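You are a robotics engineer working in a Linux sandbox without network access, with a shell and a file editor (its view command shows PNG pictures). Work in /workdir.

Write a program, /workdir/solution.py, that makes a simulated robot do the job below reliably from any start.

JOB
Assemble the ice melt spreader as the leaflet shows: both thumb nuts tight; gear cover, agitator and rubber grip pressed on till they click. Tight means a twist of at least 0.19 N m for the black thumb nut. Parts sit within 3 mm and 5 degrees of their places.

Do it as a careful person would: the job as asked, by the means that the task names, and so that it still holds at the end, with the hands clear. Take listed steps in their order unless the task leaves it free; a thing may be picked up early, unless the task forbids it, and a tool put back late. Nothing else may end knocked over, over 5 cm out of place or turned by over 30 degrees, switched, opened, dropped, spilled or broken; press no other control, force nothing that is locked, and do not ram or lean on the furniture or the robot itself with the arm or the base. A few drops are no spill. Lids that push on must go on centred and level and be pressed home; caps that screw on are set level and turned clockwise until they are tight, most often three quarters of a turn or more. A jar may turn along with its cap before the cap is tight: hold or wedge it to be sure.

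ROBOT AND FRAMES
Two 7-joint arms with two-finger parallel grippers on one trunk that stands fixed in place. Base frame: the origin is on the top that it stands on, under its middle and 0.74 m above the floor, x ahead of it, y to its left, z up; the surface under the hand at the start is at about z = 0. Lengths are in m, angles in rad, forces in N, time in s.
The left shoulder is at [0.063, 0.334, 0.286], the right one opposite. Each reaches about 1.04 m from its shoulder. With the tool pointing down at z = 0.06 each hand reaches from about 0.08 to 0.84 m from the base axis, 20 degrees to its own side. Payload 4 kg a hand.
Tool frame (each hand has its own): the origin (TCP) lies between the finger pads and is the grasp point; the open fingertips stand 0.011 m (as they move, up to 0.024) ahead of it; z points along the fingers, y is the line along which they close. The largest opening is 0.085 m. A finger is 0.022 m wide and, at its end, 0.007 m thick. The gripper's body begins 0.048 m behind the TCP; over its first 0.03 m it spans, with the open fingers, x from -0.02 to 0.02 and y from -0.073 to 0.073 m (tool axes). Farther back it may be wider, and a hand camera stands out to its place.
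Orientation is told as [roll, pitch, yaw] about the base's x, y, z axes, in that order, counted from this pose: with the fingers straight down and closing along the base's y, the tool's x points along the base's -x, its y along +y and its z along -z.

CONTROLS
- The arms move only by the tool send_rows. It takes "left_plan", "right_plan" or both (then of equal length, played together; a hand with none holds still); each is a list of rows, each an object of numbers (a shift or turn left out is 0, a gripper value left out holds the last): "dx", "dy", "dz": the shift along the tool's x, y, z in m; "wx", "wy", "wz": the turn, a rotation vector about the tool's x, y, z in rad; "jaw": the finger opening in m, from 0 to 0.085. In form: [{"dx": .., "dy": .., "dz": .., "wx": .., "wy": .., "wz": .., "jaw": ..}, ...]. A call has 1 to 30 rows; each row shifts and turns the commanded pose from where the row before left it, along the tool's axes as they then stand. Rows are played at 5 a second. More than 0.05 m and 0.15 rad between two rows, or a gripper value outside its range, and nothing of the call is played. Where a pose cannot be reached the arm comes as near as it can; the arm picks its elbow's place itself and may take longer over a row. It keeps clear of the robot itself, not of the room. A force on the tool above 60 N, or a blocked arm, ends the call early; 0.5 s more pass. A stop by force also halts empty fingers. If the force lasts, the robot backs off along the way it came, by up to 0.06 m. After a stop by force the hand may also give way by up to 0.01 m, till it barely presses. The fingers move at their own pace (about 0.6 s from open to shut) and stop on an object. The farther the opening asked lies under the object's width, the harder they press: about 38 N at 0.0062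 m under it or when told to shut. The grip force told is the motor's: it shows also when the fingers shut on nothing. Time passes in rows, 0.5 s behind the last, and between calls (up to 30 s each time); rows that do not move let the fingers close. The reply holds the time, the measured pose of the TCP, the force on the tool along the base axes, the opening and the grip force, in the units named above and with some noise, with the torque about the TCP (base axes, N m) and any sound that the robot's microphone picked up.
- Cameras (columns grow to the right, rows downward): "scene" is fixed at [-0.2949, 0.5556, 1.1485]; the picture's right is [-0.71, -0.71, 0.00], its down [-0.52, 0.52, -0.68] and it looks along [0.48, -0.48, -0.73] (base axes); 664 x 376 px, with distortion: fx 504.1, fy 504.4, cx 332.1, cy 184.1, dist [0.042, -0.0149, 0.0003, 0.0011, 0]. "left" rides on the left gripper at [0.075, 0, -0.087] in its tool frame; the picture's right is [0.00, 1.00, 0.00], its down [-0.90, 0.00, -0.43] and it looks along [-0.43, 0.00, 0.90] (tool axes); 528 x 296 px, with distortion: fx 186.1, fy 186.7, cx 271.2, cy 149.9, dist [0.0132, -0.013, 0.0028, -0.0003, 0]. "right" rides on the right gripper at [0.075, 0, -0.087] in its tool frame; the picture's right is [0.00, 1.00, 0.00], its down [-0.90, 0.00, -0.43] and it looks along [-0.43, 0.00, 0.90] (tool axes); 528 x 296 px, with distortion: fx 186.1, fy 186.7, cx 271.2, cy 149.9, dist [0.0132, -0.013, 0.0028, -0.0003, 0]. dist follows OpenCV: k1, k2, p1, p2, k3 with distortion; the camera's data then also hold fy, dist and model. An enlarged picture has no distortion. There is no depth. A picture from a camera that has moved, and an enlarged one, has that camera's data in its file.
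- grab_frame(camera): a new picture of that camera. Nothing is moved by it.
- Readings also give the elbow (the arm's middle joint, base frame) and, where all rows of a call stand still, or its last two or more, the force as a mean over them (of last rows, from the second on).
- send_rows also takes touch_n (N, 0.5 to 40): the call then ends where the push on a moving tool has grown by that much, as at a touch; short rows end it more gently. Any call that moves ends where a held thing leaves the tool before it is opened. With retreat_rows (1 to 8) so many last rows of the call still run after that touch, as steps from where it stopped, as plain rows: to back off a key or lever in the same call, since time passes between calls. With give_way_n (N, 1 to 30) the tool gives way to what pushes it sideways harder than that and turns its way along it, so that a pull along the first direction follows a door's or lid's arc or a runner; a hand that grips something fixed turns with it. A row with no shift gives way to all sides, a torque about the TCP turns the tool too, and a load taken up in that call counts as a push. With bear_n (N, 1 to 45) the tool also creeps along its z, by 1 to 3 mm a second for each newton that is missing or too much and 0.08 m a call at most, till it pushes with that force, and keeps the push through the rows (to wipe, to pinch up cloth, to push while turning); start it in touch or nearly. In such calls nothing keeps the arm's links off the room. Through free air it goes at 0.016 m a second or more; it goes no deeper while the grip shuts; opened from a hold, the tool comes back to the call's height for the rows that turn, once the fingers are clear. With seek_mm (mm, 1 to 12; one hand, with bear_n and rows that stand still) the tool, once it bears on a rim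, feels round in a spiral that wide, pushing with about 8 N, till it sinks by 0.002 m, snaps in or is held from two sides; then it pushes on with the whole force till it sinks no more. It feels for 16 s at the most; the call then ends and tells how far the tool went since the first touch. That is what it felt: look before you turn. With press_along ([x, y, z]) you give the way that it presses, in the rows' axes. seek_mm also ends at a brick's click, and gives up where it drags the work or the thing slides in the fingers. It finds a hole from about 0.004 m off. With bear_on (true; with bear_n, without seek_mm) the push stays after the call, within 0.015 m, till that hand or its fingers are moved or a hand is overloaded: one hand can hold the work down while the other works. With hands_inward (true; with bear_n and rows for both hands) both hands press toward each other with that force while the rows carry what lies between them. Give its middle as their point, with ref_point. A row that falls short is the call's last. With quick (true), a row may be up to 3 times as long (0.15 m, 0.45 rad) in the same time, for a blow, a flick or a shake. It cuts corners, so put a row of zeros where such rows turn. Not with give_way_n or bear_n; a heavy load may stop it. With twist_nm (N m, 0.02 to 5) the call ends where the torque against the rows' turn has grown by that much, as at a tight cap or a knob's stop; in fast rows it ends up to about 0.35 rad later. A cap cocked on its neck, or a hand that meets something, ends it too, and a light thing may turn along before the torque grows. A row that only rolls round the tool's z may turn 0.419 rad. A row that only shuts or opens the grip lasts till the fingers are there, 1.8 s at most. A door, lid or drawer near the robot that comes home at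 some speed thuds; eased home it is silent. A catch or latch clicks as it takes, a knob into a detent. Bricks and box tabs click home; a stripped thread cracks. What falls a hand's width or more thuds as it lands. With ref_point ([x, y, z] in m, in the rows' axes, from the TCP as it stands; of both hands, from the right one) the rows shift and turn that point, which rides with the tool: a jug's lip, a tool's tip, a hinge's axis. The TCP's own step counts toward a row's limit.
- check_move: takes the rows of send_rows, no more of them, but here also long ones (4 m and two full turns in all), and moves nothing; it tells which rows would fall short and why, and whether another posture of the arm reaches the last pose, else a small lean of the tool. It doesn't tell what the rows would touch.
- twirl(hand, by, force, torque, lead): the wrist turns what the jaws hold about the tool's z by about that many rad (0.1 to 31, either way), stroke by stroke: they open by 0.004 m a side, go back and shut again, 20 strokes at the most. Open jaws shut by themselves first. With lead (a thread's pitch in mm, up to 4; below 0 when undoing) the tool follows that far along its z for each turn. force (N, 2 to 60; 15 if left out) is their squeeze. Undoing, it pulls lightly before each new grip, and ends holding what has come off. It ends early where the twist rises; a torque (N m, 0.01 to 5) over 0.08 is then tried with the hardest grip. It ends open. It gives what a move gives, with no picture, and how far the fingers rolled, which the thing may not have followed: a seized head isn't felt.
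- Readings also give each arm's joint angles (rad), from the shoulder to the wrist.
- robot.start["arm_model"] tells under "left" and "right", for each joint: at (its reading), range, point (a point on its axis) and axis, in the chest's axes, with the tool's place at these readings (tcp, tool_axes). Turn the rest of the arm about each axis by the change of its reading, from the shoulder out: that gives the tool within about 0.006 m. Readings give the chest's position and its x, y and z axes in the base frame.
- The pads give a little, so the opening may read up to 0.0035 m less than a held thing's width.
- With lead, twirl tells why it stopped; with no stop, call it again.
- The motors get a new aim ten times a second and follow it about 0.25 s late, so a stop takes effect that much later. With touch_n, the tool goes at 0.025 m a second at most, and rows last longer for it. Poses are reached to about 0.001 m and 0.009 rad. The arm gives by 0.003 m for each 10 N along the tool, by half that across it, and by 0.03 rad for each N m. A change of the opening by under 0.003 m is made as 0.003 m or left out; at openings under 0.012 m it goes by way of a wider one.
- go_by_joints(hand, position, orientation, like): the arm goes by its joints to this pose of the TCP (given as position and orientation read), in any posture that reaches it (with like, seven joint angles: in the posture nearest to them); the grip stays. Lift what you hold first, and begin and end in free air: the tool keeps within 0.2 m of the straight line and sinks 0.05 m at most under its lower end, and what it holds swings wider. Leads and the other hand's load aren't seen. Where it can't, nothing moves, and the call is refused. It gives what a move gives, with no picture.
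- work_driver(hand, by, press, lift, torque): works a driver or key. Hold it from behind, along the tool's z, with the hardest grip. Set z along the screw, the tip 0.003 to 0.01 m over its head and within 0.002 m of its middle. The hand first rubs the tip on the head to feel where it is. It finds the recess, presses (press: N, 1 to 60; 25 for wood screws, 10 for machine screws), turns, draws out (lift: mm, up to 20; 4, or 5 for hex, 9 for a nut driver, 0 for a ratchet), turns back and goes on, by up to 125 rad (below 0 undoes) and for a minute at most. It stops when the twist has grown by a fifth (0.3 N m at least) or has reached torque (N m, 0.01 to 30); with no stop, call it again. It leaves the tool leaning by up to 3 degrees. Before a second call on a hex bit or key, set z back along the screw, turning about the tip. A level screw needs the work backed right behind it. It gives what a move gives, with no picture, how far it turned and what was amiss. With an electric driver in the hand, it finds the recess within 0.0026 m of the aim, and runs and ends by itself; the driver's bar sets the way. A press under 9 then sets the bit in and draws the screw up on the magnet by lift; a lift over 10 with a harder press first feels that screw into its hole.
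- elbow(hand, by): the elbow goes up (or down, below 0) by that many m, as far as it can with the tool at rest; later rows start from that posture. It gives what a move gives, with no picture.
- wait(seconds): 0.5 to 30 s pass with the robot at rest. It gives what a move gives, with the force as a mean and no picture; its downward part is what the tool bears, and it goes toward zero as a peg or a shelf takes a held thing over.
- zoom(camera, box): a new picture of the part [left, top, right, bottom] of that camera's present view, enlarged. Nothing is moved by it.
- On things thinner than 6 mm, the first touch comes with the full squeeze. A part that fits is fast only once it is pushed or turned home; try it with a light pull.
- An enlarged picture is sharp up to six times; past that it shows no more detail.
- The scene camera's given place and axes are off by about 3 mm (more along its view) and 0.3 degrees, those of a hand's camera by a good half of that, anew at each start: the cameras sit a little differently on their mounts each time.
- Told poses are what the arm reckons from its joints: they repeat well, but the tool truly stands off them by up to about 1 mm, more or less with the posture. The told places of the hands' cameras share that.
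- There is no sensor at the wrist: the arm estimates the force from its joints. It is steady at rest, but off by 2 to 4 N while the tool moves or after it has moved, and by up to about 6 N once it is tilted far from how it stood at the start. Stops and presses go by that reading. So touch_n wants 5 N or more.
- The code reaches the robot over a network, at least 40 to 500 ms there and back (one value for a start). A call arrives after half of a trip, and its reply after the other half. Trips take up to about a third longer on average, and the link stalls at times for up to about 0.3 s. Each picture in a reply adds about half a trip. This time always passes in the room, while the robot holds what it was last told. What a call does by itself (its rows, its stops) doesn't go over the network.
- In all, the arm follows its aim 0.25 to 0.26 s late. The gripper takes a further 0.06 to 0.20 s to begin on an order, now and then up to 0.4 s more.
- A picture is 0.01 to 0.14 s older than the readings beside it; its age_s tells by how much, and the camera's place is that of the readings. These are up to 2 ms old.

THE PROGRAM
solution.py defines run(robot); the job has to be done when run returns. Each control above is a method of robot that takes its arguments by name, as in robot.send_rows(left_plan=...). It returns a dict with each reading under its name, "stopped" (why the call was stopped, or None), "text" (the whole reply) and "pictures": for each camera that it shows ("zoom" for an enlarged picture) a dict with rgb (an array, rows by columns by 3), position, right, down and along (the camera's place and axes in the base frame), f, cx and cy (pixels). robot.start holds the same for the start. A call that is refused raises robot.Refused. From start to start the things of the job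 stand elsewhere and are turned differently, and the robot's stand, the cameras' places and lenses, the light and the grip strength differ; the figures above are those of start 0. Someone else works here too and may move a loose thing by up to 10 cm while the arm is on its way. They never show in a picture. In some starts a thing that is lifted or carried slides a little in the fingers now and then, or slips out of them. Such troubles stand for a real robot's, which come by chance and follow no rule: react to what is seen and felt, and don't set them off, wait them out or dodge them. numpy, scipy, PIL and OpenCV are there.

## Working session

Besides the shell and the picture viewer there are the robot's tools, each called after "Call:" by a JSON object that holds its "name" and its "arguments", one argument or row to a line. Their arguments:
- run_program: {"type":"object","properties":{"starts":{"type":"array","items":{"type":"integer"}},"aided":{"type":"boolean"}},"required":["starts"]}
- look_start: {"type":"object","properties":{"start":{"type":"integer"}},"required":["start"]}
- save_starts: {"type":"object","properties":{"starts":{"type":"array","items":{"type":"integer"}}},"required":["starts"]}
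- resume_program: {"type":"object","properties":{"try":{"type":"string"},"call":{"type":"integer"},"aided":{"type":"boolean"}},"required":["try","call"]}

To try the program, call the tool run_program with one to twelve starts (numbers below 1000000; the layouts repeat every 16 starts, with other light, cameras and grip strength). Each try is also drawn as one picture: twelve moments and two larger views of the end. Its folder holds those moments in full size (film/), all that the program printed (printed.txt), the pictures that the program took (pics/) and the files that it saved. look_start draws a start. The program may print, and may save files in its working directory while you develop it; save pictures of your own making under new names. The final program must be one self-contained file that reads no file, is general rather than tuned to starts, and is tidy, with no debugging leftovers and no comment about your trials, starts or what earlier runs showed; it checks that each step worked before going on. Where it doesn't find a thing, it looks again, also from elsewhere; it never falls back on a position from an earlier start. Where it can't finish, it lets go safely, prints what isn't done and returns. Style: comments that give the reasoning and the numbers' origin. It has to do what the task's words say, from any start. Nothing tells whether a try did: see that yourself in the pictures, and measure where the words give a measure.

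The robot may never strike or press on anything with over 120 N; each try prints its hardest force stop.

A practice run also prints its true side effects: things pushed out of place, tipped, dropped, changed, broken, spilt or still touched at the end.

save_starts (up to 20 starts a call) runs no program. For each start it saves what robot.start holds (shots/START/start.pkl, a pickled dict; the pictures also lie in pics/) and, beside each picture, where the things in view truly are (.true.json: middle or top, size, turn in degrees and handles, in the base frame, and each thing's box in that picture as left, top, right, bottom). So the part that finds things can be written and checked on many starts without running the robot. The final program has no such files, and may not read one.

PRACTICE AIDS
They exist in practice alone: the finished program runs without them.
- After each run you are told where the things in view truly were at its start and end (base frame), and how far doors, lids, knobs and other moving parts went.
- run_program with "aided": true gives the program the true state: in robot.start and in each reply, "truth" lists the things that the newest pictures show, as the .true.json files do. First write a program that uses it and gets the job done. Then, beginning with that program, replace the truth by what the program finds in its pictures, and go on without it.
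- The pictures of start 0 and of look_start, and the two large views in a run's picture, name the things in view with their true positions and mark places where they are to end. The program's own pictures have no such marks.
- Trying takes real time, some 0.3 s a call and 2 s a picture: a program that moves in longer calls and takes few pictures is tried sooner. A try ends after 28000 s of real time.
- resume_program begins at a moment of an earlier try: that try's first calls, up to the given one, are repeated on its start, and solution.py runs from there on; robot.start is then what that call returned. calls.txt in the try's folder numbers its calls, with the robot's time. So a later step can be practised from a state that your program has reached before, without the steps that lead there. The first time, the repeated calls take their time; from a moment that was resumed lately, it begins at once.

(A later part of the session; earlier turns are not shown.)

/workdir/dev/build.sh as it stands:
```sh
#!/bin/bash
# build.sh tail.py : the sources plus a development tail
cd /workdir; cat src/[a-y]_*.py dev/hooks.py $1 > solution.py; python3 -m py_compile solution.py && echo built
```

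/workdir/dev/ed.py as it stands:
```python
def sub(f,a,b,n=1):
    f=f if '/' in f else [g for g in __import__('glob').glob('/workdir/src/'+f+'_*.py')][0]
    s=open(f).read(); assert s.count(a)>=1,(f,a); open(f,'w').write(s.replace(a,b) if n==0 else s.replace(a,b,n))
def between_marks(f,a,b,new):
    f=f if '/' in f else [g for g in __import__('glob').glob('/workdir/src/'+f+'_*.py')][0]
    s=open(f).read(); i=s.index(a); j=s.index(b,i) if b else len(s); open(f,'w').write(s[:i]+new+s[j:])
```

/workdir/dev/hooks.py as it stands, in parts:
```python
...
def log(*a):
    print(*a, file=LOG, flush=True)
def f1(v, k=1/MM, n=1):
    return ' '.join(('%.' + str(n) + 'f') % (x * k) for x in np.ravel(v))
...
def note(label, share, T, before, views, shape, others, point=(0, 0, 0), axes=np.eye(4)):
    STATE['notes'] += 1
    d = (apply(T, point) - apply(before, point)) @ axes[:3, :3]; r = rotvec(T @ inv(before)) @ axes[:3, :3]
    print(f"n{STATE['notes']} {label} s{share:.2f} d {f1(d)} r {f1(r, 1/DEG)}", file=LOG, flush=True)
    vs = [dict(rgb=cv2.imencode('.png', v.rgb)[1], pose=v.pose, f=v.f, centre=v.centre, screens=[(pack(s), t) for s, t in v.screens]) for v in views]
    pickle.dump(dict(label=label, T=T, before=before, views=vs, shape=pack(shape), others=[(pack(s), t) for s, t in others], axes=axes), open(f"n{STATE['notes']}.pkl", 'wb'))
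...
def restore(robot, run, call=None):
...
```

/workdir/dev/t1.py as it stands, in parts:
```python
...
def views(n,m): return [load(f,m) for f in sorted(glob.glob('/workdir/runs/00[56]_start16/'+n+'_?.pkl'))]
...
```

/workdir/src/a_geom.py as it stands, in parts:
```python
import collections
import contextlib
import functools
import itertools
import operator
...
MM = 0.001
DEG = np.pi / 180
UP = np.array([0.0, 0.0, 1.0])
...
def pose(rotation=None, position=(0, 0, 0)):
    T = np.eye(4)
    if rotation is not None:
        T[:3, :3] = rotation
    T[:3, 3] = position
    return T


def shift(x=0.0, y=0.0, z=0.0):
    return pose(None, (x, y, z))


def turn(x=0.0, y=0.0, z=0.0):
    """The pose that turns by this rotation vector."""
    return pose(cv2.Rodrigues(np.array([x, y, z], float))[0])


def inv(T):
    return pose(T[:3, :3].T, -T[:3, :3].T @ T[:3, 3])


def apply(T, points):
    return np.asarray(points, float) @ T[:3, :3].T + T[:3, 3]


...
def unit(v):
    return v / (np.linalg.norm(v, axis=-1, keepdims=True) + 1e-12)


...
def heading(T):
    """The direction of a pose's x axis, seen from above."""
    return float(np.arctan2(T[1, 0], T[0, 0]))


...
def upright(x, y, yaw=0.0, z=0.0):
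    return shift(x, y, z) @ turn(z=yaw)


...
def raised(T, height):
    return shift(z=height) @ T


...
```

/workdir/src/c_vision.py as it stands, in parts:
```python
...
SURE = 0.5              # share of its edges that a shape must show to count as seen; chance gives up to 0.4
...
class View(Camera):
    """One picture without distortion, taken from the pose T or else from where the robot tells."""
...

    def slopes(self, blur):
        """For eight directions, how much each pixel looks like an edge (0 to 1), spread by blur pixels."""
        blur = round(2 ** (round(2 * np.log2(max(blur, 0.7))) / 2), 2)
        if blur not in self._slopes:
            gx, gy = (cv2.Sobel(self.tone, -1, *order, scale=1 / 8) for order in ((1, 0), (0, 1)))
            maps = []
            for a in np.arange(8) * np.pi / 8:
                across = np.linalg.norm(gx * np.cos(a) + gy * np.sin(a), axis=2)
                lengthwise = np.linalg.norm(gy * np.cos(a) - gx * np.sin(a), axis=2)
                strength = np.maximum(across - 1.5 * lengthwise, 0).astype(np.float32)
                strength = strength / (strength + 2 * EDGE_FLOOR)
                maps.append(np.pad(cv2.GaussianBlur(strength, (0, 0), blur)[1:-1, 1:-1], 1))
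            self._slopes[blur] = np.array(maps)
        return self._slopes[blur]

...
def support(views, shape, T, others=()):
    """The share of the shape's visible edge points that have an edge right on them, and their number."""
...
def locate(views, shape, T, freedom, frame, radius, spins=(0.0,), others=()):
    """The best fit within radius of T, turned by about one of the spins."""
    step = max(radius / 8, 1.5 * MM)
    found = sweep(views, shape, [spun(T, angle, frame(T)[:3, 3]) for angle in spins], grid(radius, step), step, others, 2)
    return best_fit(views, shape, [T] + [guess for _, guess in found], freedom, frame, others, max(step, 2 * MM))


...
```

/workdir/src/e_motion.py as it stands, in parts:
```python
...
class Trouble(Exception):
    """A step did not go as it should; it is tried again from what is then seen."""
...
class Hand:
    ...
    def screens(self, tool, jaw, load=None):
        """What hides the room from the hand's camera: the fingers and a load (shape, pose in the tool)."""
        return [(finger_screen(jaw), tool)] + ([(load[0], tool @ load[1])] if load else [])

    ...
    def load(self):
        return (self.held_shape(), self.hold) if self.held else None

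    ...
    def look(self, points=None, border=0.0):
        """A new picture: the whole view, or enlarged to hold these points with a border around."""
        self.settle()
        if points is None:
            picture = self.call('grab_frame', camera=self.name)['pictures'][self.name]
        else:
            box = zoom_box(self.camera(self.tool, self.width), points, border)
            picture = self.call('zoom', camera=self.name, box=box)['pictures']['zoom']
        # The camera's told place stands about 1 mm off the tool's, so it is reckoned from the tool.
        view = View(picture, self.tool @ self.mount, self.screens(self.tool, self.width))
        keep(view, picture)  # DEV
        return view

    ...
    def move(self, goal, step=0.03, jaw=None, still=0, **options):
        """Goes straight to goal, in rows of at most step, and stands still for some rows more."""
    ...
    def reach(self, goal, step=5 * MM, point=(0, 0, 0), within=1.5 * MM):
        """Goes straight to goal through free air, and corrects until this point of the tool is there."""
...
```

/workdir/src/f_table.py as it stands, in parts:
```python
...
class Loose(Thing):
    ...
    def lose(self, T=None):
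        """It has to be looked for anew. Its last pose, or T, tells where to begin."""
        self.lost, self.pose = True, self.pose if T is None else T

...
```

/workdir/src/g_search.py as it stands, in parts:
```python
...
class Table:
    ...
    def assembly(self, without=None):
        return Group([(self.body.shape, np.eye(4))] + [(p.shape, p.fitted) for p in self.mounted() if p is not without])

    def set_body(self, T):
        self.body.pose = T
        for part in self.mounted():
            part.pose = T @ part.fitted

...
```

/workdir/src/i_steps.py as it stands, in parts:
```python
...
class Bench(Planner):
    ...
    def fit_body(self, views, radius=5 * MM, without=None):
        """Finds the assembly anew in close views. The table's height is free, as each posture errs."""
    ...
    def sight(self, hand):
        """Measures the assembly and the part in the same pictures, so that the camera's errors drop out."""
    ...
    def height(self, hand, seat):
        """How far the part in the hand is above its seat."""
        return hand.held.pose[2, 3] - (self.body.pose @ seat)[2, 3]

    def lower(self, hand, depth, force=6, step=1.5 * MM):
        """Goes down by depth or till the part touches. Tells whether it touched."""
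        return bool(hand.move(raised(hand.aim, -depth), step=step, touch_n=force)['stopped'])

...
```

```bash
cd /workdir && cat src/i_steps.py
```

```text
# ---------------------------------------------------------------- taking a part and putting it in

DITHER = [np.array([np.cos(2.4 * i), np.sin(2.4 * i), 0]) * 0.4 * MM * np.sqrt(max(i - 1, 0)) for i in range(14)]
PITCH = 1.25 * MM   # the studs are M8
TIGHT = 0.28        # N m: the 0.19 asked for, and twice the noise in the mean of five readings


class Bench(Planner):
    """The assembling of the spreader."""

    def __init__(self, robot):
        super().__init__(robot)
        self.busy = self.hands[0]       # the hand that has worked last

    # -- measuring the assembly

    def fit_body(self, views, radius=5 * MM, without=None):
        """Finds the assembly anew in close views. The table's height is free, as each posture errs."""
        others = [(part.shape, part.pose) for part in (*(hand.held for hand in self.hands), without) if part]
        freedom = np.array([3 * MM, 3 * MM, 0.5 * MM, 0.002, 0.002, 0.03])
        level = upright(*self.body.pose[:2, 3], heading(self.body.pose))
        shape = self.assembly(without)
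        share, T = locate(views, shape, level, freedom, lambda T: T @ shift(z=0.06), radius,
                          np.array([0, -1, 1]) * radius / 0.1, others)
        note('body', share, T, level, views, shape, others)  # DEV
        if support(views[-2:], shape, T, others)[0] < SURE:
            self.body.lose()
            raise Trouble('the spreader body is not where it was')
        self.set_body(T)

    def look_at_body(self, hand, point):
        """A picture of the whole assembly, and a closer one of the place around point."""
        outline = apply(self.body.pose, self.assembly().outline())
        return [hand.look(outline, 5 * MM), hand.look(point, 30 * MM)]

    def fit_spindle(self, views):
        """The spindle stands loose in its bushing, so its lean is measured for itself."""
        spindle = self.parts[0]
        others = [(self.assembly(spindle), self.body.pose)]
        others += [(hand.held.shape, hand.held.pose) for hand in self.hands if hand.held]
        pivot = self.body.pose @ shift(z=30 * MM)
        fits = []
        for x, y in grid(0.05, 0.025)[:, :2] if len(self.mounted()) < 3 else [(0, 0)]:
            guess = nudge(self.body.pose @ spindle.seat, (0, 0, 0, x, y, 0), pivot)
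            T = refine(views, spindle.shape, guess, (0.2 * MM, 0.2 * MM, 0.3 * MM, 0.02, 0.02, 0), pivot, others)
            fits.append((support(views, spindle.shape, T, others)[0], T))
        share, T = max(fits, key=lambda fit: fit[0])
        note('spindle', share, T, self.body.pose @ spindle.seat, views, spindle.shape, others, (0, 0, 0.117))  # DEV
        if share > SURE:
            spindle.pose, spindle.fitted = T, inv(self.body.pose) @ T

    # -- taking

    def fit_part(self, part, views, radius):
        spins = np.array([0, -1, 1]) * radius / 0.08 if part.period or isinstance(part, Grip) else (0.0,)
        others = self.around(part, part.centre())
        share, T = locate(views, part.shape, part.pose, part.freedom, part.fit_frame, radius, spins, others)
        note(part.name, share, T, part.pose, views, part.shape, others)  # DEV
        if support(views[-1:], part.shape, T, others)[0] < SURE:
            part.lose()
            raise Trouble(f'the {part.name} is not where it was')
        part.pose = T
        # From afar, the two ends of these parts look much alike.
        if isinstance(part, (Cover, Grip)) and radius > 3 * MM:
            other, T = locate(views, part.shape, spun(T, np.pi, part.centre()), part.freedom, part.fit_frame, 4 * MM, (0.0,), others)
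            say(f'  flip {share:.2f} {other:.2f}', against(part, part.pose))  # DEV
            if other > share + 0.02:
                part.pose = T
                raise Trouble(f'the {part.name} lies the other way round')

    def grip(self, hand, part, grasp):
        """Goes down on a part, looking at it from three heights, and shuts the fingers on it."""
        hand.travel(raised(part.pose @ grasp.pose, HOVER), [part.pose @ grasp.pose])
        views = []
        for height, radius in ((HOVER, 14 * MM), (0.035, 4 * MM), (0.0, 2 * MM)):
            if height == HOVER:
                hand.jaws(grasp.opening)
            elif height > 0:
                hand.reach(raised(part.pose @ grasp.pose, height))
            else:
                hand.reach(part.pose @ grasp.pose, step=4 * MM, within=0.8 * MM)
            views = views[-1:] + [hand.look(apply(part.pose, part.outline), radius + 4 * MM)]
            self.fit_part(part, views, radius)
        hand.jaws(max(grasp.width - 9 * MM, 0))
        say(f'width {hand.width / MM:.1f} of {grasp.width / MM:.1f}')  # DEV
        if not hand.jaw + 1.2 * MM < hand.width < grasp.width + 3 * MM:
            part.lose()
            raise Trouble(f'the {part.name} is not between the fingers')

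    def take(self, hand, part, grasp):
        """Grips a part and finds how it sits in the fingers."""
        self.grip(hand, part, grasp)
        # The fingers bring what they grip to their middle, and it still stands as high as before.
        hold = inv(hand.tool) @ part.pose
        part.pose = hand.tool @ shift(y=-(hold @ grasp.pose)[1, 3]) @ hold
        hand.held, hand.hold, hand.grasp, part.fitted = part, inv(hand.tool) @ part.pose, grasp, None
        views = [hand.look(apply(part.pose, part.outline), 5 * MM)]
        T = refine(views, hand.held_shape(), part.pose, (1 * MM, 1 * MM, 0.1 * MM, 0.01, 0.01, 0.05), part.fit_frame(part.pose),
                   self.around(part, part.centre()))
        note('gripped', support(views, hand.held_shape(), T, self.around(part, part.centre()))[0], T, part.pose, views, hand.held_shape(), self.around(part, part.centre()), axes=hand.tool)  # DEV
        hand.hold = hand.first_hold = inv(hand.tool) @ T

    def lift(self, hand):
        hand.move(raised(hand.aim, 0.02), step=5 * MM)
        hand.move(raised(hand.aim, HOVER - 0.02))

    def fit_hold(self, hand, views=()):
        """Measures how the part sits in the fingers. One camera cannot tell a shift along its line of
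        sight, so the fit keeps to the hold known so far unless the part has plainly slid or swung down."""
        part = hand.held
        hand.settle()
        known, shape = hand.tool @ hand.first_hold, hand.held_shape()
        views = [hand.look(apply(known, part.outline), 10 * MM), *views]
        others = [(self.assembly(), self.body.pose)]
        pads = hand.tool @ shift(z=fingertip(hand.width) - 5 * MM)
        frame = shift(*pads[:3, 3])
        freedom = (0.3 * MM, 0.3 * MM, 1.5 * MM, 0.02, 0.02, 0.04)
        down = unit(pads[2, 1] * pads[:3, 1] - UP)
        swings = [nudge(known, (0, 0, 0, 0, angle, 0), pads) for angle in np.arange(-7, 8) * 3 * DEG]
        slid = sweep(views[:1], shape, swings, np.arange(-8, 22)[:, None] * MM * down, 1.5 * MM, others)
        fits = [refine(views, shape, T, freedom, frame, others) for _, T in [(0, known)] + slid]
        shares = [support(views, shape, T, others)[0] for T in fits]
        best = int(np.argmax(np.array(shares) + 0.1 * (np.arange(len(fits)) == 0)))
        note('hold' + ' SLID' * (best > 0), shares[best], fits[best], known, views, shape, others, axes=hand.tool)  # DEV
        if shares[best] < SURE:
            raise Askew(f'the {part.name} is askew in the fingers')
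        part.pose, hand.hold = fits[best], inv(hand.tool) @ fits[best]
        if best > 0:
            hand.first_hold = hand.hold

    # -- putting in

    def target(self, part, seat):
        """The point on the assembly that the part meets first."""
        return apply(self.body.pose, seat[:3, 3] + part.guides[0] * UP + 24 * MM * UP * (part.name == 'gear cover'))

    def viewpoint(self, hand, part, seat):
        """A pose near the one over the seat from which the camera sees past the part in the hand."""
        over = raised(self.body.pose @ seat @ inv(hand.hold), self.over_seat(part, seat))
        spot = self.target(part, seat)
        ring = spot + grid(12 * MM, 4 * MM)
        toward = unit((spot - hand.camera(over, hand.width).eye) * (1, 1, 0))
        across = np.cross(UP, toward)
        options = []
        for ahead, side, up in itertools.product((0, 0.02, 0.04, 0.06, 0.08), (0, -0.03, 0.03), (0.005, 0.03, 0.06)):
            T = shift(*(ahead * toward + side * across + up * UP)) @ over
            seen = hand.camera(T, hand.width, hand.load()).clear(ring).mean()
            options.append((0.3 * (1 - seen) + ahead + 1.5 * abs(side) + up, T))
        for _, T in sorted(options, key=lambda option: option[0]):
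            q = hand.arm.solve(T, 0.15)
            if q is not None and hand.clearance(q, hand.width, load=(part, hand.hold)) > 4 * MM:
                return T
        raise Trouble(f'there is no room to look at the place of the {part.name}')

    def bring(self, hand, part, seat):
        """Carries the part to a little above its first guide, measuring both on the way."""
        hand.travel(self.viewpoint(hand, part, seat), [self.body.pose @ seat @ inv(hand.hold)])
        self.fit_hold(hand)
        if not part.usable(hand.hold):
            raise Askew(f'the {part.name} has slid in the fingers')
        views = self.look_at_body(hand, self.target(part, seat))
        self.fit_body(views, 12 * MM)
        if part.on_spindle:
            self.fit_spindle(views)
        hand.reach(raised(self.body.pose @ seat @ inv(hand.hold), self.over_seat(part, seat)))
        if self.over_seat(part, seat) > part.guides[0] + 0.03:
            hand.reach(raised(self.body.pose @ seat @ inv(hand.hold), part.guides[0] + 0.02))
        views += self.look_at_body(hand, self.target(part, seat))
        self.fit_body(views, 2 * MM)
        if part.on_spindle:
            self.fit_spindle(views)

    def sight(self, hand):
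        """Measures the assembly and the part in the same pictures, so that the camera's errors drop out."""
        part = hand.held
        hand.settle()
        views = [hand.look(apply(self.body.pose, self.assembly().outline()), 5 * MM),
                 hand.look(apply(part.pose, part.outline), 20 * MM)]
        self.fit_body(views, 2 * MM)
        self.fit_hold(hand, views)

    def height(self, hand, seat):
        """How far the part in the hand is above its seat."""
        return hand.held.pose[2, 3] - (self.body.pose @ seat)[2, 3]

    def lower(self, hand, depth, force=6, step=1.5 * MM):
        """Goes down by depth or till the part touches. Tells whether it touched."""
        return bool(hand.move(raised(hand.aim, -depth), step=step, touch_n=force)['stopped'])

    def goal(self, part, seat, guide):
        """The part's pose where it meets this guide; the first may be the top of the leaning spindle."""
        T = raised(self.body.pose @ seat, guide)
        if part.on_spindle and guide == part.guides[0]:
            T[:2, 3] = apply(self.parts[0].pose, (0, 0, 117 * MM))[:2]
        return T

    def show(self, hand, part, seat, guide, label):  # DEV
        G = self.goal(part, seat, guide); B = self.body.pose[:3, :3]  # DEV
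        say(f'{label} h {self.height(hand, seat) / MM:.1f} off {f1(((part.pose - G)[:3, 3] @ B)[:2])} rot {f1(rotvec(part.pose @ inv(G)) @ B, 1 / DEG)}')  # DEV

    def pass_guide(self, hand, part, seat, guide):
        """Brings the part past a guide. Where it lands on it, it is lifted and tried a little aside."""
        for attempt, aside in enumerate(DITHER):
            goal = shift(*aside) @ self.goal(part, seat, guide)
            hand.reach(raised(goal, 2.5 * MM) @ inv(hand.hold), step=3 * MM, point=hand.hold[:3, 3], within=0.4 * MM)
            touched = self.lower(hand, 2.5 * MM + min(4.5 * MM, guide), step=0.8 * MM)
            self.show(hand, part, seat, guide, f'  {guide / MM:.0f} ' + ('touch' if touched else 'free'))  # DEV
            # A nut does not slip over its stud: its thread starts at the very top.
            if isinstance(part, Nut) or self.height(hand, seat) < guide - 2.5 * MM:
                return
            if attempt % 3 == 0:
                self.sight(hand)
                self.show(hand, part, seat, guide, '  seen')  # DEV
        raise Trouble(f'the {part.name} does not go on')

    def put_in(self, hand, part, seat):
        """Threads the part over its guides."""
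        self.bring(hand, part, seat)
        for guide in part.guides:
            if self.height(hand, seat) > guide + 0.03:
                self.lower(hand, self.height(hand, seat) - guide - 8 * MM, step=3 * MM)
                self.sight(hand)
                self.show(hand, part, seat, guide, '  seen')  # DEV
            self.pass_guide(hand, part, seat, guide)

    def put_home(self, hand, part, seat):
        """Brings the part down onto its seat, presses or screws it fast, and lets go.
        Gives the height above the seat at which it was felt to stop."""
        if self.height(hand, seat) > 0.025:
            hand.move(raised(self.body.pose @ seat, 15 * MM) @ inv(hand.hold), step=3 * MM, touch_n=6)
        if not isinstance(part, Nut):
            self.lower(hand, self.height(hand, seat) + 5 * MM)
            self.show(hand, part, seat, 0, 'seat')  # DEV
        for force in (20, 34) if part.clicks else ():
            if not part.clicked:
                self.lower(hand, self.height(hand, seat) + 0.014, force)
                hand.move(hand.tool, still=1)
                self.show(hand, part, seat, 0, f"pressed {force} {part.clicked}")  # DEV
        felt = self.height(hand, seat)
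        hand.held, part.fitted = None, inv(self.body.pose) @ part.pose
        if isinstance(part, Nut):
            self.screw_down(hand, part)
        else:
            hand.jaws(hand.width + 7 * MM)
        hand.move(raised(hand.aim, 0.01), step=5 * MM)
        hand.move(raised(hand.aim, 0.05))
        return felt

    def measure(self, hand, part, seat):
        """Finds a part that has been let go at or somewhat above its seat. Gives its offset from that."""
        views = self.look_at_body(hand, part.centre())
        self.fit_body(views, without=part)
        others, goal = [(self.assembly(part), self.body.pose)], self.body.pose @ seat
        spins = [spun(goal, angle, goal[:3, 3]) for angle in np.arange(-3, 4) * 4 * DEG * part.stands]
        guesses = sweep(views, part.shape, spins, np.arange(0, part.guides[0] + 3 * MM, MM)[:, None] * UP, 1.5 * MM, others, 2)
        fits = [refine(views, part.shape, T, (0.7 * MM, 0.7 * MM, 2 * MM, 0.03, 0.03, 0.1), part.fit_frame(T), others)
                for _, T in [(0, goal)] + guesses]
        share, T = max(((support(views, part.shape, T, others)[0] + 0.03 * (T is fits[0]), T) for T in fits), key=FIRST)
        note('check', share, T, goal, views, part.shape, others, axes=self.body.pose)  # DEV
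        if share < SURE:
            part.fitted = None
            part.lose()
            raise Trouble(f'the {part.name} is not at its place')
        part.pose, part.fitted = T, inv(self.body.pose) @ T
        return (T - goal)[:3, 3], rotvec(T @ inv(goal))

    # -- the thumb nuts

    def screw_down(self, hand, nut):
        """Runs the nut down its stud, some six turns, and tightens it."""
        for _ in range(8):
            # With this light squeeze the fingers slip on a seated nut before they could turn the body along.
            reply = hand.call('twirl', hand=hand.name, by=14, force=12, torque=0.08, lead=PITCH / MM)
            hand.aim = hand.tool
            hand.jaws(nut.width + 14 * MM)
            # The fingers are centred on the nut anew, with the wrist in the middle of its range.
            hand.move(hand.aim @ turn(z=-hand.q[6] * hand.arm.signs[6]))
            height = self.measure(hand, nut, nut.seat)[0][2]
            say(f"twirled {reply['fingers rolled']:.1f} {str(reply['stopped'])[:40]} h {height / MM:.1f}")  # DEV
            if height > nut.guides[0] + 2 * MM:
                raise Trouble(f'the {nut.name} has not caught its thread')
            axis = raised(self.body.pose @ nut.seat, max(height, 0))[:3, 3]
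            hand.reach(upright(*axis[:2], heading(hand.aim @ DOWN), axis[2]) @ pinch(0, nut.width, nut.tips + 1), within=0.6 * MM)
            if height < (4 * MM if reply['stopped'] else 0.5 * MM) and self.tighten(hand, nut):
                return
        raise Trouble(f'the {nut.name} does not get tight')

    def tighten(self, hand, nut):
        """Turns the nut on with the hardest grip, and tells whether the twist has reached TIGHT.

        The twist is read at rest between small steps, as it is too noisy while the arm moves. Left to
        itself the body turns along at about 0.25 N m, so the hand also bears down on it by 3 mm (10 N)."""

        def step(sink):
            hand.move(raised(hand.aim, -sink) @ turn(z=0.03), still=4)
            return hand.twist

        idle, twists = np.mean([step(0) for _ in range(8)]), []
        hand.jaws(0)
        if hand.width < nut.width - 5 * MM:
            raise Trouble(f'the {nut.name} is not between the fingers')
        hand.move(raised(hand.aim, -3 * MM), step=1.5 * MM)
        # The pads bite only on the rising flanks of the nut's 12 lobes; 52 steps pass three of those.
        while len(twists) < 52 and np.sum(twists[-5:]) < 5 * TIGHT:
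            twists.append(step(0.05 * MM) - idle)
        say(f'idle {idle:.2f} twists', f1(twists, 1, 2), f'Fz {hand.force[2]:.0f}')  # DEV
        hand.move(raised(hand.aim, 3 * MM), step=1.5 * MM)
        hand.jaws(nut.width + 14 * MM)
        return np.sum(twists[-5:]) >= 5 * TIGHT

    # -- the whole job

    def set_down(self, hand, T):
        """Puts the part in the hand down on the table at the pose T."""
        part = hand.held
        hand.travel(raised(T @ inv(hand.hold), HOVER), [T @ inv(hand.hold)])
        with contextlib.suppress(Askew):
            self.fit_hold(hand)
        hand.reach(raised(T @ inv(hand.hold), 15 * MM))
        self.lower(hand, 30 * MM)
        part.pose, hand.held = part.lying(part.pose), None
        hand.jaws(hand.width + 16 * MM)
        hand.move(raised(hand.aim, HOVER))

    def put_aside(self, hand):
        """Frees a hand of its part, on whatever free spot it reaches."""
        self.passages.clear()
        grasp = hand.grasp._replace(pose=inv(hand.hold))
        for options in filter(None, self.put_downs(hand.held, [(0, hand, grasp)])):
            return self.set_down(hand, options[0][-1])
        raise Trouble(f'there is no room to put the {hand.held.name} down')

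    def push_body(self, hand, grasp, T):
        self.grip(hand, self.body, grasp)
        hand.move(T @ inv(self.body.pose) @ hand.aim, step=4 * MM, touch_n=20)
        self.set_body(hand.tool @ inv(grasp.pose))
        hand.jaws(grasp.opening)
        self.lift(hand)
        self.fit_body(self.look_at_body(hand, self.body.centre()), 12 * MM)

    def fetch(self, part):
        """Takes a part up with the hand and the grasp that put it in best."""
        self.passages.clear()
        cost, hand, grasp = self.plan(part, part.pose)
        # Setting a part down and taking it anew is worth it where the hand would lean far.
        detour = cost > AWKWARD and not part.is_on() and (self.detour(part, EASY) or self.detour(part, min(cost - 1, 9)))
        if detour:
            self.busy, grasp, T = detour
            say(f'== {part.name}: detour by {self.busy.name}, tilt {np.degrees(lean(part.pose @ grasp.pose @ DOWN)):.0f} cost {cost:.1f} to {f1(T[:2, 3], n=0)}')  # DEV
            self.take(self.busy, part, grasp)
            self.lift(self.busy)
            self.set_down(self.busy, T)
            self.passages.clear()
            cost, hand, grasp = self.plan(part, part.pose)
        if hand is None:
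            raise Trouble(f'no hand can bring the {part.name} to its place')
        say(f'== {part.name}: {hand.name}, tilt {np.degrees(lean(part.pose @ grasp.pose @ DOWN)):.0f} cost {cost:.1f}')  # DEV
        self.busy = hand
        self.take(hand, part, grasp)

    def install(self, part):
        """One attempt at a part, from wherever it is: on the table, in a hand, or not quite in its place."""
        self.find([self.body, part])
        push = None if self.mounted() or self.busy.held or self.body.pushed else self.better_stand()
        if push:
            self.busy = push[0]
            self.push_body(*push)
            self.body.pushed = True
        was_on = part.is_on()
        if not self.busy.held:
            self.fetch(part)
        hand = self.busy
        cost, seat = self.best_seat(hand, part, hand.grasp)
        if was_on:
            seat = min(part.seats(), key=lambda seat: norm(rotvec(inv(self.body.pose @ seat) @ part.pose)))
            angle = rotvec(self.body.pose @ seat @ inv(part.pose))[2] if part.period else 0
            hand.move(spun(hand.aim, angle, part.pose[:3, 3]), touch_n=8)
        elif cost == np.inf:
            raise Askew(f'the {part.name} cannot be put in as it is held')
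        else:
            self.lift(hand)
            self.put_in(hand, part, seat)
        felt = self.put_home(hand, part, seat)
        offset, turned = self.measure(hand, part, seat)
        say(f'checked {f1(offset)} rot {f1(turned, 1 / DEG)}')  # DEV
        if part.clicks and not part.clicked:
            raise Trouble(f'the {part.name} has not clicked')
        # Touch tells the height to 2 mm and a look from above to 3 mm, whereas a part that has caught
        # on something stands at least 6 mm too high.
        low = part.clicked or (min(felt, offset[2]) < 3 * MM and offset[2] < 6 * MM)
        if not low or norm(offset[:2]) > 2.5 * MM:
            raise Trouble(f'the {part.name} is not home')
        if part.period and abs(turned[2]) > (4 if was_on else 2.8) * DEG:
            raise Trouble(f'the {part.name} is turned')
        part.fitted = seat
        if part is self.parts[0]:
            part.set_shape(spindle_shape(teeth=False))
        hand.jaws(WIDE)

    def rise(self, hand):
        """Takes a hand straight up out of its work, letting go of all but a part that it carries."""
        hand.settle()
        hand.aim = hand.tool
        if hand.held and hand.held.clicked:
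            hand.held.fitted, hand.held = inv(self.body.pose) @ hand.held.pose, None
        if not hand.held:
            hand.jaws(hand.width + 8 * MM)
        for _ in range(8):
            if hand.clearance(hand.q, hand.width, load=hand.held and (hand.held, hand.hold)) > 0.04 and hand.tool[2, 3] > 0.2:
                break
            if hand.arm.solve(raised(hand.aim, 0.04), 0.05) is not None:
                hand.move(raised(hand.aim, 0.04), step=0.01)
        if not hand.held:
            hand.jaws(WIDE)

    def fit(self, part):
        """Gets a part into its place; after each mishap it goes on from what is then seen."""
        trouble = None
        for attempt in range(9):
            try:
                if trouble:
                    self.rise(self.busy)
                    self.mishaps[self.busy, part] += 0.4
                    if self.busy.held and (isinstance(trouble, Askew) or attempt % 2 == 0):
                        self.put_aside(self.busy)
                return self.install(part)
            except Trouble as found:
                trouble = found
                print(f'Mishap: {trouble}.')
                log('MISHAP', trouble, traceback.format_exc())  # DEV
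        raise trouble

    def withdraw(self):
        """Leaves the hands empty and clear of the work."""
        hand = self.busy
        with contextlib.suppress(Trouble):
            self.rise(hand)
            if hand.held:
                self.put_aside(hand)
        with contextlib.suppress(Trouble):
            if hand.held:
                self.lower(hand, hand.tool[2, 3], step=5 * MM)
                hand.held = None
            self.rise(hand)


def run(robot):
    bench = Bench(robot)
    STATE['bench'] = bench; load_truth(robot)  # DEV
    left = list(bench.parts)
    try:
        bench.find_leaflet()
        bench.search(bench.missing(), apply(bench.leaflet.pose, (-0.35, 0, 0)))
        while left:
            bench.fit(left[0])
            left.pop(0)
    except Trouble as trouble:
        print(f'Given up, as {trouble}. Not fitted: {", ".join(part.name for part in left)}.')
    else:
        print('The spreader is assembled.')
    bench.withdraw()
```

```bash
cd /workdir && python3 - <<'E'
import re,glob,numpy as np,collections
d=collections.defaultdict(list)
for f in sorted(glob.glob('runs/037_start*/log.txt')):
    for l in open(f):
        m=re.match(r'n\d+ (.*?) s([\d.]+) d',l)
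        if m: d[m[1]].append(float(m[2]))
for k,v in d.items():
    if k!='scan': print(k,len(v),np.round(np.percentile(v,[0,2,5,10,25,50,90]),2))
for f in sorted(glob.glob('runs/037_start*/log.txt')):
    t=open(f).read()
    print(f[-16:-8], 'skirt', ''.join('T' if 'touch' in l else 'f' for l in re.findall(r'\n  6 (?:touch|free)',t)), 'top', ''.join('T' if 'touch' in l else 'f' for l in re.findall(r'\n  68 (?:touch|free)',t)))
E
cat dev/ed.py dev/tail7.py; cat dev/show.py | head -50
```

```text
pads 24 [0.98 0.98 0.99 0.99 1.   1.   1.  ]
find spreader body 139 [0.19 0.2  0.21 0.23 0.3  0.36 0.83]
find hopper 67 [0.16 0.18 0.22 0.28 0.55 0.82 0.91]
find lump sieve 67 [0.28 0.34 0.35 0.39 0.72 0.83 0.91]
find gear spindle 18 [0.21 0.24 0.29 0.32 0.43 0.87 0.94]
find gear cover 76 [0.04 0.12 0.16 0.2  0.33 0.5  0.88]
find crank rest 17 [0.33 0.4  0.5  0.7  0.89 0.91 0.93]
find rubber grip 69 [0.29 0.29 0.36 0.45 0.71 0.84 0.93]
find spindle holder 22 [0.16 0.17 0.18 0.18 0.23 0.84 0.96]
find flow disc 85 [0.5  0.51 0.53 0.54 0.63 0.86 0.96]
find black thumb nut 78 [0.2  0.26 0.43 0.47 0.69 0.74 0.82]
find gear crank 39 [0.22 0.26 0.3  0.32 0.52 0.64 0.88]
find agitator 76 [0.44 0.45 0.47 0.52 0.65 0.82 0.88]
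find hopper deck 24 [0.17 0.19 0.21 0.22 0.9  0.94 0.98]
find spinner disc 19 [0.81 0.81 0.82 0.83 0.85 0.89 0.96]
gear spindle 36 [0.73 0.73 0.8  0.88 0.9  0.93 0.95]
gripped 115 [0.72 0.74 0.76 0.78 0.81 0.87 0.97]
hold 189 [0.64 0.68 0.72 0.73 0.83 0.88 0.95]
body 419 [0.23 0.55 0.64 0.68 0.75 0.8  0.89]
check 134 [0.75 0.79 0.8  0.81 0.85 0.92 1.  ]
gear crank 66 [0.72 0.74 0.75 0.76 0.8  0.84 0.91]
gear cover 56 [0.72 0.74 0.76 0.78 0.83 0.87 0.91]
spindle 92 [0.   0.   0.   0.   0.   0.81 0.97]
spinner disc 30 [0.9  0.9  0.9  0.91 0.93 0.94 0.97]
hopper deck 30 [0.83 0.86 0.89 0.9  0.92 0.94 0.98]
black thumb nut 72 [0.45 0.47 0.64 0.78 0.8  0.83 0.88]
flow disc 15 [0.93 0.93 0.94 0.94 0.95 0.96 0.98]
agitator 15 [0.87 0.87 0.87 0.87 0.88 0.89 0.96]
hold SLID 14 [0.65 0.66 0.66 0.7  0.77 0.88 0.96]
rubber grip 26 [0.71 0.72 0.72 0.73 0.8  0.86 0.92]
hopper 12 [0.82 0.82 0.82 0.82 0.83 0.84 0.89]
lump sieve 12 [0.67 0.69 0.72 0.76 0.79 0.86 0.91]
spreader body 9 [0.78 0.79 0.82 0.85 0.87 0.9  0.93]
start300 skirt Tf top f
start301 skirt TTTTTTTf top f
start302 skirt TTTf top f
start303 skirt  top TTTTTTTTTTTTTT
start304 skirt  top 
start305 skirt f top TTTTTTTTTTTTTTTTTTf
start306 skirt TTTTTTTTTTT top TTTTTTTTTTTTTTTTTTTTTTTTTTTTf
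start307 skirt TTTTTTTTTTTTTTTf top ff
start308 skirt Tf top f
start309 skirt TTTTf top f
start310 skirt TTTTTTTTTTTTTTTTf top TfTTf
start311 skirt Tf top f
def sub(f,a,b,n=1):
    f=f if '/' in f else [g for g in __import__('glob').glob('/workdir/src/'+f+'_*.py')][0]
    s=open(f).read(); assert s.count(a)>=1,(f,a); open(f,'w').write(s.replace(a,b) if n==0 else s.replace(a,b,n))
def between_marks(f,a,b,new):
    f=f if '/' in f else [g for g in __import__('glob').glob('/workdir/src/'+f+'_*.py')][0]
    s=open(f).read(); i=s.index(a); j=s.index(b,i) if b else len(s); open(f,'w').write(s[:i]+new+s[j:])

def run(robot):
    b = restore(robot, RUN[round(robot.start['t'])])
    hand = b.busy; part = hand.held; seat = part.seat
    G = b.body.pose @ seat; B = b.body.pose[:3, :3]
    def wrench(): return np.r_[hand.force, hand.reply[hand.name + '_torque']]
    rng = np.random.default_rng(1)
    for trial in range(4):
        aside = np.zeros(3) if trial == 0 else np.r_[rng.normal(0, 0.6 * MM, 2), 0]; out = []
        for attempt in range(10):
            goal = shift(*aside) @ raised(G, 10 * MM) @ turn(z=(0, 0, 0, 0.4, -0.4, 0.4, -0.4, 0.8, -0.8, 0)[attempt] * DEG)
            hand.reach(goal @ inv(hand.hold), step=3 * MM, point=hand.hold[:3, 3], within=0.3 * MM)
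            idle = wrench()
            b.lower(hand, 8 * MM, step=0.8 * MM)
            hand.move(raised(hand.aim, -3 * MM), step=1 * MM, still=4)
            w = wrench() - idle; h = b.height(hand, seat)
            at = hand.tool[:3, 3] + np.array([-w[4], w[3], 0]) / max(w[2], 3)
            at = apply(inv(G), at)[:2] - (7 * MM, 0)
            now = ((part.pose - G)[:3, 3] @ B)[:2]
            out.append('(%s %.1f) h%.1f F%.0f at %s' % (f1(now), rotvec(part.pose @ inv(G))[2] / DEG, h / MM, w[2], f1(at, n=0)))
            if h < 4 * MM: break
            aside = B[:, :2] @ (now + 0.45 * MM * np.sign(at) * (np.abs(at) > 12 * MM))
            hand.move(raised(hand.aim, 4 * MM), step=2 * MM)
        print(' | '.join(out))
        hand.move(raised(hand.aim, 9 * MM), step=2 * MM)
RUN = {255: '037_start307', 340: '037_start310', 605: '037_start306', 315: '037_start305', 446: '037_start301'}
# show.py rundir cols scale n1[:view] n2 ... : draws the fits noted in a run
import pickle,glob,sys,os
for _f in sorted(glob.glob('/workdir/src/[a-y]_*.py')): exec(compile(open(_f).read(),_f,'exec'))
def unpack(p):
    if isinstance(p,list): return Group([(unpack(m),T) for m,T in p])
    s=Shape(); s.__dict__.update(p); s.tags=[None]*len(s.points); return s
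def load_note(d,n):
    N=pickle.load(open(f'{d}/n{n}.pkl','rb')); V=[]
    for v in N['views']:
        T=v['pose']; pic=dict(right=T[:3,0],down=T[:3,1],along=T[:3,2],position=T[:3,3],rgb=cv2.imdecode(v['rgb'],1),f=v['f'],cx=v['centre'][0]+.5,cy=v['centre'][1]+.5)
        V.append(View(pic,T,[(unpack(s),t) for s,t in v['screens']]))
    N['views']=V; N['shape']=unpack(N['shape']); N['others']=[(unpack(s),t) for s,t in N['others']]
    return N
def draw(v,items,others=(),k=1,g=0.7,label=''):
    im=cv2.resize((255*(v.rgb[:,:,::-1]/255.)**g).astype(np.uint8),(int(528*k),int(296*k)),interpolation=cv2.INTER_CUBIC if k>=1 else cv2.INTER_AREA)
    kk=k*528/v.size[0]
    for sh,T in items:
        p,px,n=v.edges(sh,T,others)
        if len(p)==0: continue
        off,st=v.nearest_edges(px,n,2.5)
        for q,o,s in zip(px,off,st):
            good=s>EDGE_FLOOR and abs(o)<max(1,0.5*MM/v.pixel(T[:3,3]))
            cv2.circle(im,tuple(np.round(((q+0.5)*kk-0.5)*16).astype(int)),int(16*0.55*k**0.5),(0,255,0) if good else (0,0,255),-1,cv2.LINE_AA,4)
    cv2.putText(im,label,(3,12),0,0.42,(0,255,255),1)
    return im
def sheet(ims,cols,out='/tmp/a.png'):
    ims=list(ims)
    while len(ims)%cols: ims.append(ims[0]*0)
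    cv2.imwrite(out,np.vstack([np.hstack(ims[i:i+cols]) for i in range(0,len(ims),cols)]))
def rundir(a):
    return a if '/' in a else sorted(glob.glob('/workdir/runs/*_start'+a))[-1]
if __name__=='__main__' and len(sys.argv)>4:
    d=rundir(sys.argv[1]); ims=[]
    for a in sys.argv[4:]:
        n,_,i=a.partition(':'); N=load_note(d,n)
        for v in ([N['views'][int(i)]] if i else N['views']):
            ims.append(draw(v,[] if os.environ.get('RAW') else [(N['shape'],N['T'])],N['others'],float(sys.argv[3]),label=f"n{n} {N['label']}"))
    sheet(ims,int(sys.argv[2]))
```

```bash
cd /workdir && git init -q 2>/dev/null; printf 'runs/\nshots/\nstart*/\n__pycache__/\n' > .gitignore; git add src dev/*.py dev/*.sh .gitignore >/dev/null 2>&1; git -c user.name=me -c user.email=me@x commit -qm "state after batch 037" ; python3 - <<'E'
import sys; sys.path.insert(0,'dev')
from ed import *
sub('a','import contextlib\n','import contextlib\nimport copy\n')
sub('c','''    def slopes(self, blur):''','''    def bare(self):
        """The same picture for finding the part in the hand, which then is no screen."""
        view = copy.copy(self)
        view.screens = self.screens[:1]
        return view

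    def slopes(self, blur):''')
sub('e','view = View(picture, self.tool @ self.mount, self.screens(self.tool, self.width))','view = View(picture, self.tool @ self.mount, self.screens(self.tool, self.width, self.load()))')
between_marks('i','    def fit_body(','    def look_at_body','''    def fit_body(self, views, radius=5 * MM, without=None):
        """Finds the assembly anew in close views. The table's height is free, as each posture errs."""
        shape, others = self.assembly(without), [(without.shape, without.pose)] if without else []
        freedom = np.array([3 * MM, 3 * MM, 0.5 * MM, 0.002, 0.002, 0.03])
        level = upright(*self.body.pose[:2, 3], heading(self.body.pose))
        # It shows three quarters of its edges as a rule. With fewer, it may have been pushed farther.
        share, T = 0, level
        for radius, spins in ((radius, np.array([0, -1, 1]) * radius / 0.1), (30 * MM, np.arange(-8, 9) * 3 * DEG)):
            if share < 0.68:
                found = locate(views, shape, level, freedom, lambda T: T @ shift(z=0.06), radius, spins, others)
                share, T = found if found[0] > share + 0.05 else (share, T)
        note('body', share, T, level, views, shape, others)  # DEV
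        # Close pictures may show little more than the part in the hand, and then they prove nothing.
        latest, count = support(views[-2:], shape, T, others)
        if share < SURE or (count > 50 and latest < SURE):
            self.body.lose()
            raise Trouble('the spreader body is not where it was')
        self.set_body(T)

''')
sub('i','''        others += [(hand.held.shape, hand.held.pose) for hand in self.hands if hand.held]
''','')
sub('i','''        views = [hand.look(apply(part.pose, part.outline), 5 * MM)]
        T = refine''','''        views = [hand.look(apply(part.pose, part.outline), 5 * MM).bare()]
        T = refine''')
sub('i','''views = [hand.look(apply(known, part.outline), 10 * MM), *views]''','''views = [view.bare() for view in (hand.look(apply(known, part.outline), 10 * MM), *views)]''')
E
for s in 300 301 302 306 307 308 309 310 311; do echo == $s; grep -n -B3 -m1 -E '^  6 (touch|free)' runs/037_start$s/log.txt | cut -c1-110; grep -m1 '== gear cover' runs/037_start$s/log.txt; done
```

```text
== 300
214-  [180] t253 l send_rows {'touch_n': 8} p 268.1 -109.7 88.6 F 0 1 4 Tz 0.00 w 68.3  
215-  [181] t254 l send_rows {'touch_n': 8} p 269.2 -109.5 88.6 F 0 0 3 Tz 0.02 w 68.3  
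216-  [182] t257 l send_rows {'touch_n': 6} p 268.8 -110.3 86.6 F 0 1 3 Tz -0.05 w 68.3 stopped in row 8 (left
217:  6 touch h 6.8 off -0.5 -0.5 rot -0.1 -0.0 -0.2
== gear cover: left, tilt 20 cost 1.8
== 301
291-  [247] t442 r send_rows {'touch_n': 8} p 300.6 -297.4 88.2 F -0 -1 -3 Tz 0.02 w 68.4  
292-  [248] t444 r send_rows {'touch_n': 8} p 300.2 -298.3 88.1 F -0 -0 -3 Tz 0.01 w 68.4  
293-  [249] t446 r send_rows {'touch_n': 6} p 299.9 -298.0 84.9 F -3 -2 -2 Tz -0.07 w 68.4 stopped in row 7 (r
294:  6 touch h 5.4 off -0.1 -0.5 rot -0.2 -0.1 0.3
== gear cover: right, tilt 20 cost 1.6
== 302
180-  [162] t280 l send_rows {'touch_n': 8} p 333.8 -177.9 87.2 F -1 1 1 Tz 0.03 w 68.4  
181-  [163] t282 l send_rows {'touch_n': 8} p 334.2 -178.8 86.6 F -1 1 0 Tz 0.05 w 68.4  
182-  [164] t284 l send_rows {'touch_n': 6} p 334.3 -179.1 84.6 F -1 0 1 Tz 0.08 w 68.4 stopped in row 7 (left
183:  6 touch h 6.3 off 0.7 -0.3 rot 0.4 -0.3 -0.0
== gear cover: left, tilt 12 cost 1.8
== 306
519-  [380] t602 r send_rows {'touch_n': 8} p 353.0 -159.1 87.4 F -2 -1 1 Tz -0.14 w 68.3  
520-  [381] t604 r send_rows {'touch_n': 8} p 354.0 -158.8 86.5 F -1 -0 3 Tz -0.22 w 68.3  
521-  [382] t605 r send_rows {'touch_n': 6} p 353.9 -159.0 86.5 F -2 -1 4 Tz -0.22 w 68.3 stopped in row 5 (ri
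522:  6 touch h 8.2 off -0.4 0.2 rot -0.3 0.2 0.1
== gear cover: right, tilt 20 cost 1.8
== 307
173-  seen h 13.8 off -0.7 -0.5 rot -0.5 0.4 -0.2
174-  [157] t253 r send_rows {'touch_n': 8} p 378.4 255.5 86.0 F 0 -2 0 Tz 0.00 w 68.3  
175-  [158] t255 r send_rows {'touch_n': 6} p 378.8 255.8 84.9 F 1 -3 1 Tz 0.00 w 68.3 stopped in row 6 (right
176:  6 touch h 6.4 off 0.2 -0.3 rot -0.2 0.1 -0.2
== gear cover: right, tilt 28 cost 1.3
== 308
428-  seen h 14.2 off 0.4 0.9 rot 0.0 -0.2 0.1
429-  [355] t574 l send_rows {'touch_n': 8} p 251.3 -247.2 86.1 F 1 2 2 Tz 0.12 w 68.3  
430-  [356] t577 l send_rows {'touch_n': 6} p 251.2 -247.2 83.1 F 1 2 2 Tz 0.04 w 68.3 stopped in row 9 (left 
431:  6 touch h 5.4 off 0.1 0.0 rot 0.1 0.1 0.2
== gear cover: detour by right, tilt 12 cost 3.9 to 437 7
== 309
173-  [158] t244 l send_rows {'touch_n': 8} p 458.0 -217.3 87.1 F 0 1 2 Tz 0.01 w 68.4  
174-  [159] t246 l send_rows {'touch_n': 8} p 458.0 -217.2 87.0 F 0 1 1 Tz 0.01 w 68.4  
175-  [160] t248 l send_rows {'touch_n': 6} p 458.4 -216.9 84.8 F -0 -0 2 Tz 0.08 w 68.4 stopped in row 9 (lef
176:  6 touch h 6.0 off 0.4 0.3 rot -0.4 0.3 0.2
== gear cover: left, tilt 28 cost 1.4
== 310
220-  [205] t336 l send_rows {'touch_n': 8} p 378.4 301.1 91.6 F -1 -1 0 Tz -0.07 w 68.4  
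221-  [206] t338 l send_rows {'touch_n': 8} p 378.9 300.5 90.4 F -1 -1 0 Tz -0.03 w 68.4  
222-  [207] t340 l send_rows {'touch_n': 6} p 379.0 299.9 88.0 F -1 -1 1 Tz -0.02 w 68.4 stopped in row 8 (lef
223:  6 touch h 5.8 off 0.6 -0.6 rot 0.1 0.2 -0.2
== gear cover: detour by left, tilt 28 cost 7.6 to 287 -78
== 311
252-  [213] t340 l send_rows {'touch_n': 8} p 386.8 -215.4 87.3 F -2 0 -0 Tz 0.02 w 68.4  
253-  [214] t341 l send_rows {'touch_n': 8} p 387.9 -215.3 87.1 F -1 -0 0 Tz 0.10 w 68.4  
254-  [215] t343 l send_rows {'touch_n': 6} p 387.2 -215.9 85.9 F -3 0 1 Tz -0.03 w 68.4 stopped in row 7 (lef
255:  6 touch h 7.4 off -0.4 -0.2 rot -0.1 0.0 -0.0
== gear cover: left, tilt 28 cost 2.2bash: git: command not found
```

```bash
cd /workdir && mkdir -p bak && cp -r src bak/src_$(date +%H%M) && cat > dev/tail8.py <<'E'

def run(robot):
    b = restore(robot, RUN[round(robot.start['t'])])
    hand = b.busy; part = hand.held; seat = part.seat
    rng = np.random.default_rng(round(robot.start['t']))
    hand.move(raised(hand.aim, 4 * MM), step=2 * MM)
    for trial in range(6):
        b.sight(hand)
        G0 = b.body.pose @ seat; B = b.body.pose[:3, :3]
        err = np.r_[rng.uniform(-0.5, 0.5, 2), rng.uniform(-0.6, 0.6)] * (trial > 1)
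        G = G0 @ upright(err[0] * MM, err[1] * MM, err[2] * DEG)
        side = (-1, 1)[trial % 2]
        out, corner = unit(np.array([-1.0, side, 0])), np.array([-27, 32 * side, 0]) * MM
        tilt = turn(*np.cross(UP, out) * TILT * DEG)
        o = []
        def st(label): o.append('%s h%.1f (%s) F%s' % (label, b.height(hand, seat) / MM, f1(((part.pose - G0)[:3, 3] @ B)[:2]), f1((hand.force - idle) @ B, 1, 0)))
        hand.reach(raised(G, 11 * MM) @ shift(*out * OUT * MM) @ tilt @ inv(hand.hold), step=3 * MM, point=hand.hold[:3, 3], within=0.5 * MM)
        idle = hand.force
        b.lower(hand, 8 * MM, step=0.8 * MM); st('touch')
        h = b.height(hand, seat)
        if h > 3.5 * MM:
            T = raised(G, h + 0.3 * MM) @ shift(*-out * IN * MM) @ tilt
            hand.move(T @ inv(hand.hold), step=0.6 * MM, still=2); st('in')
            T = raised(G, 2.5 * MM) @ shift(*-out * IN * MM)
            hand.move(T @ inv(hand.hold), step=0.4 * MM, still=2); st('level')
        ok = b.height(hand, seat) < 3.8 * MM
        print('OK ' if ok else 'NO ', 'err', f1(err, 1), 'side', side, ' | '.join(o))
        before = b.body.pose
        hand.move(raised(hand.aim, 10 * MM), step=2 * MM)
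TILT, OUT, IN = 2.5, 1.4, 0.8
RUN = {254: '037_start300', 444: '037_start301', 282: '037_start302', 604: '037_start306', 253: '037_start307', 574: '037_start308', 246: '037_start309', 338: '037_start310', 341: '037_start311'}
E
dev/build.sh dev/tail8.py; ls runs | tail -12
```

```text
built
037_start308
037_start309
037_start310
037_start311
038_start307
039_start310
040_start305
041_start307
042_start310
043_start306
044_start310
045_start306
```

Call:
{"name": "resume_program", "arguments": {
  "try": "037_start307",
  "call": 158
}}

```text
start 307: the program ran to its end; ended at 360 s after 68 calls; force stops 0; side effects: spread cover is still touched; picture: runs/046_start307/film.png
truly, at the start (base frame, m): spreader body middle [0.379, 0.228, 0.061], turned 114.0 degrees; gear spindle middle [0.451, 0.389, 0.064], turned -85.0 degrees; gear crank middle [0.385, -0.115, 0.025], turned 107.0 degrees; spinner disc middle [0.228, 0.533, 0.011], turned 73.0 degrees; hopper deck middle [0.403, 0.622, 0.009], turned 61.0 degrees; flow disc middle [0.299, 0.38, 0.01], turned -178.0 degrees; hopper middle [0.623, -0.199, 0.04], turned -109.0 degrees; lump sieve middle [0.221, -0.289, 0.012], turned -26.0 degrees; gear cover middle [0.149, 0.178, 0.018], turned 155.0 degrees; black thumb nut middle [0.152, -0.002, 0.008], turned 133.0 degrees; black thumb nut middle [0.211, 0.319, 0.008], turned 116.0 degrees; agitator middle [0.519, 0.053, 0.009], turned 11.0 degrees; rubber grip middle [0.481, -0.264, 0.015], turned -5.0 degrees; crank rest middle [0.51, -0.047, 0.027], turned -90.0 degrees; spindle holder middle [0.451, 0.389, 0.008], turned -85.0 degrees; spreader leaflet middle [0.671, 0.138, 0.133], turned -90.0 degrees
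truly, at the end (base frame, m): spreader body middle [0.38, 0.233, 0.061], turned 90.0 degrees; gear spindle middle [0.38, 0.259, 0.084], turned -90.0 degrees; gear crank middle [0.379, 0.319, 0.038], turned 90.0 degrees; spinner disc middle [0.228, 0.533, 0.011], turned 73.0 degrees; hopper deck middle [0.403, 0.622, 0.009], turned 61.0 degrees; flow disc middle [0.299, 0.38, 0.01], turned -178.0 degrees; hopper middle [0.623, -0.199, 0.04], turned -109.0 degrees; lump sieve middle [0.221, -0.289, 0.012], turned -26.0 degrees; gear cover middle [0.38, 0.266, 0.08], turned 91.0 degrees; black thumb nut middle [0.152, -0.002, 0.008], turned 133.0 degrees; black thumb nut middle [0.211, 0.319, 0.008], turned 116.0 degrees; agitator middle [0.519, 0.053, 0.009], turned 11.0 degrees; rubber grip middle [0.481, -0.264, 0.015], turned -5.0 degrees; spindle holder middle [0.451, 0.389, 0.008], turned -85.0 degrees; spreader leaflet middle [0.671, 0.138, 0.133], turned -90.0 degrees; crank rest middle [0.51, -0.047, 0.027], turned -90.0 degrees
OK  err -0.0 0.0 -0.0 side -1 touch h6.5 (-1.3 -1.3) F-1 1 5 | in h6.1 (-0.1 0.1) F-0 -0 -3 | level h3.7 (-0.3 0.3) F-0 -2 -1
NO  err 0.0 -0.0 0.0 side 1 touch h8.1 (-0.9 1.3) F-1 -0 1 | in h8.7 (-0.4 -0.6) F-2 -0 -2 | level h8.6 (1.5 -1.6) F-2 2 8
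OK  err 0.2 -0.2 -0.4 side -1 touch h6.8 (-1.6 -1.1) F-1 -0 5 | in h6.9 (-0.4 0.6) F-1 -0 0 | level h2.7 (-0.4 1.0) F-0 -2 1
OK  err 0.2 0.3 -0.3 side 1 touch h7.8 (-0.7 0.8) F-0 1 1 | in h7.6 (-0.2 -0.4) F-2 1 -0 | level h2.9 (0.9 -0.4) F-2 1 3
OK  err 0.2 0.2 0.3 side -1 touch h5.7 (-1.0 -0.2) F-0 1 4 | in h5.9 (-0.3 0.4) F-1 -2 0 | level h2.3 (1.0 0.7) F-3 -4 2
OK  err 0.3 -0.0 0.2 side 1 touch h4.7 (-1.0 0.2) F-1 -0 2 | in h5.3 (-0.0 -0.3) F-2 0 -0 | level h3.0 (0.1 -0.5) F-1 -1 2
```

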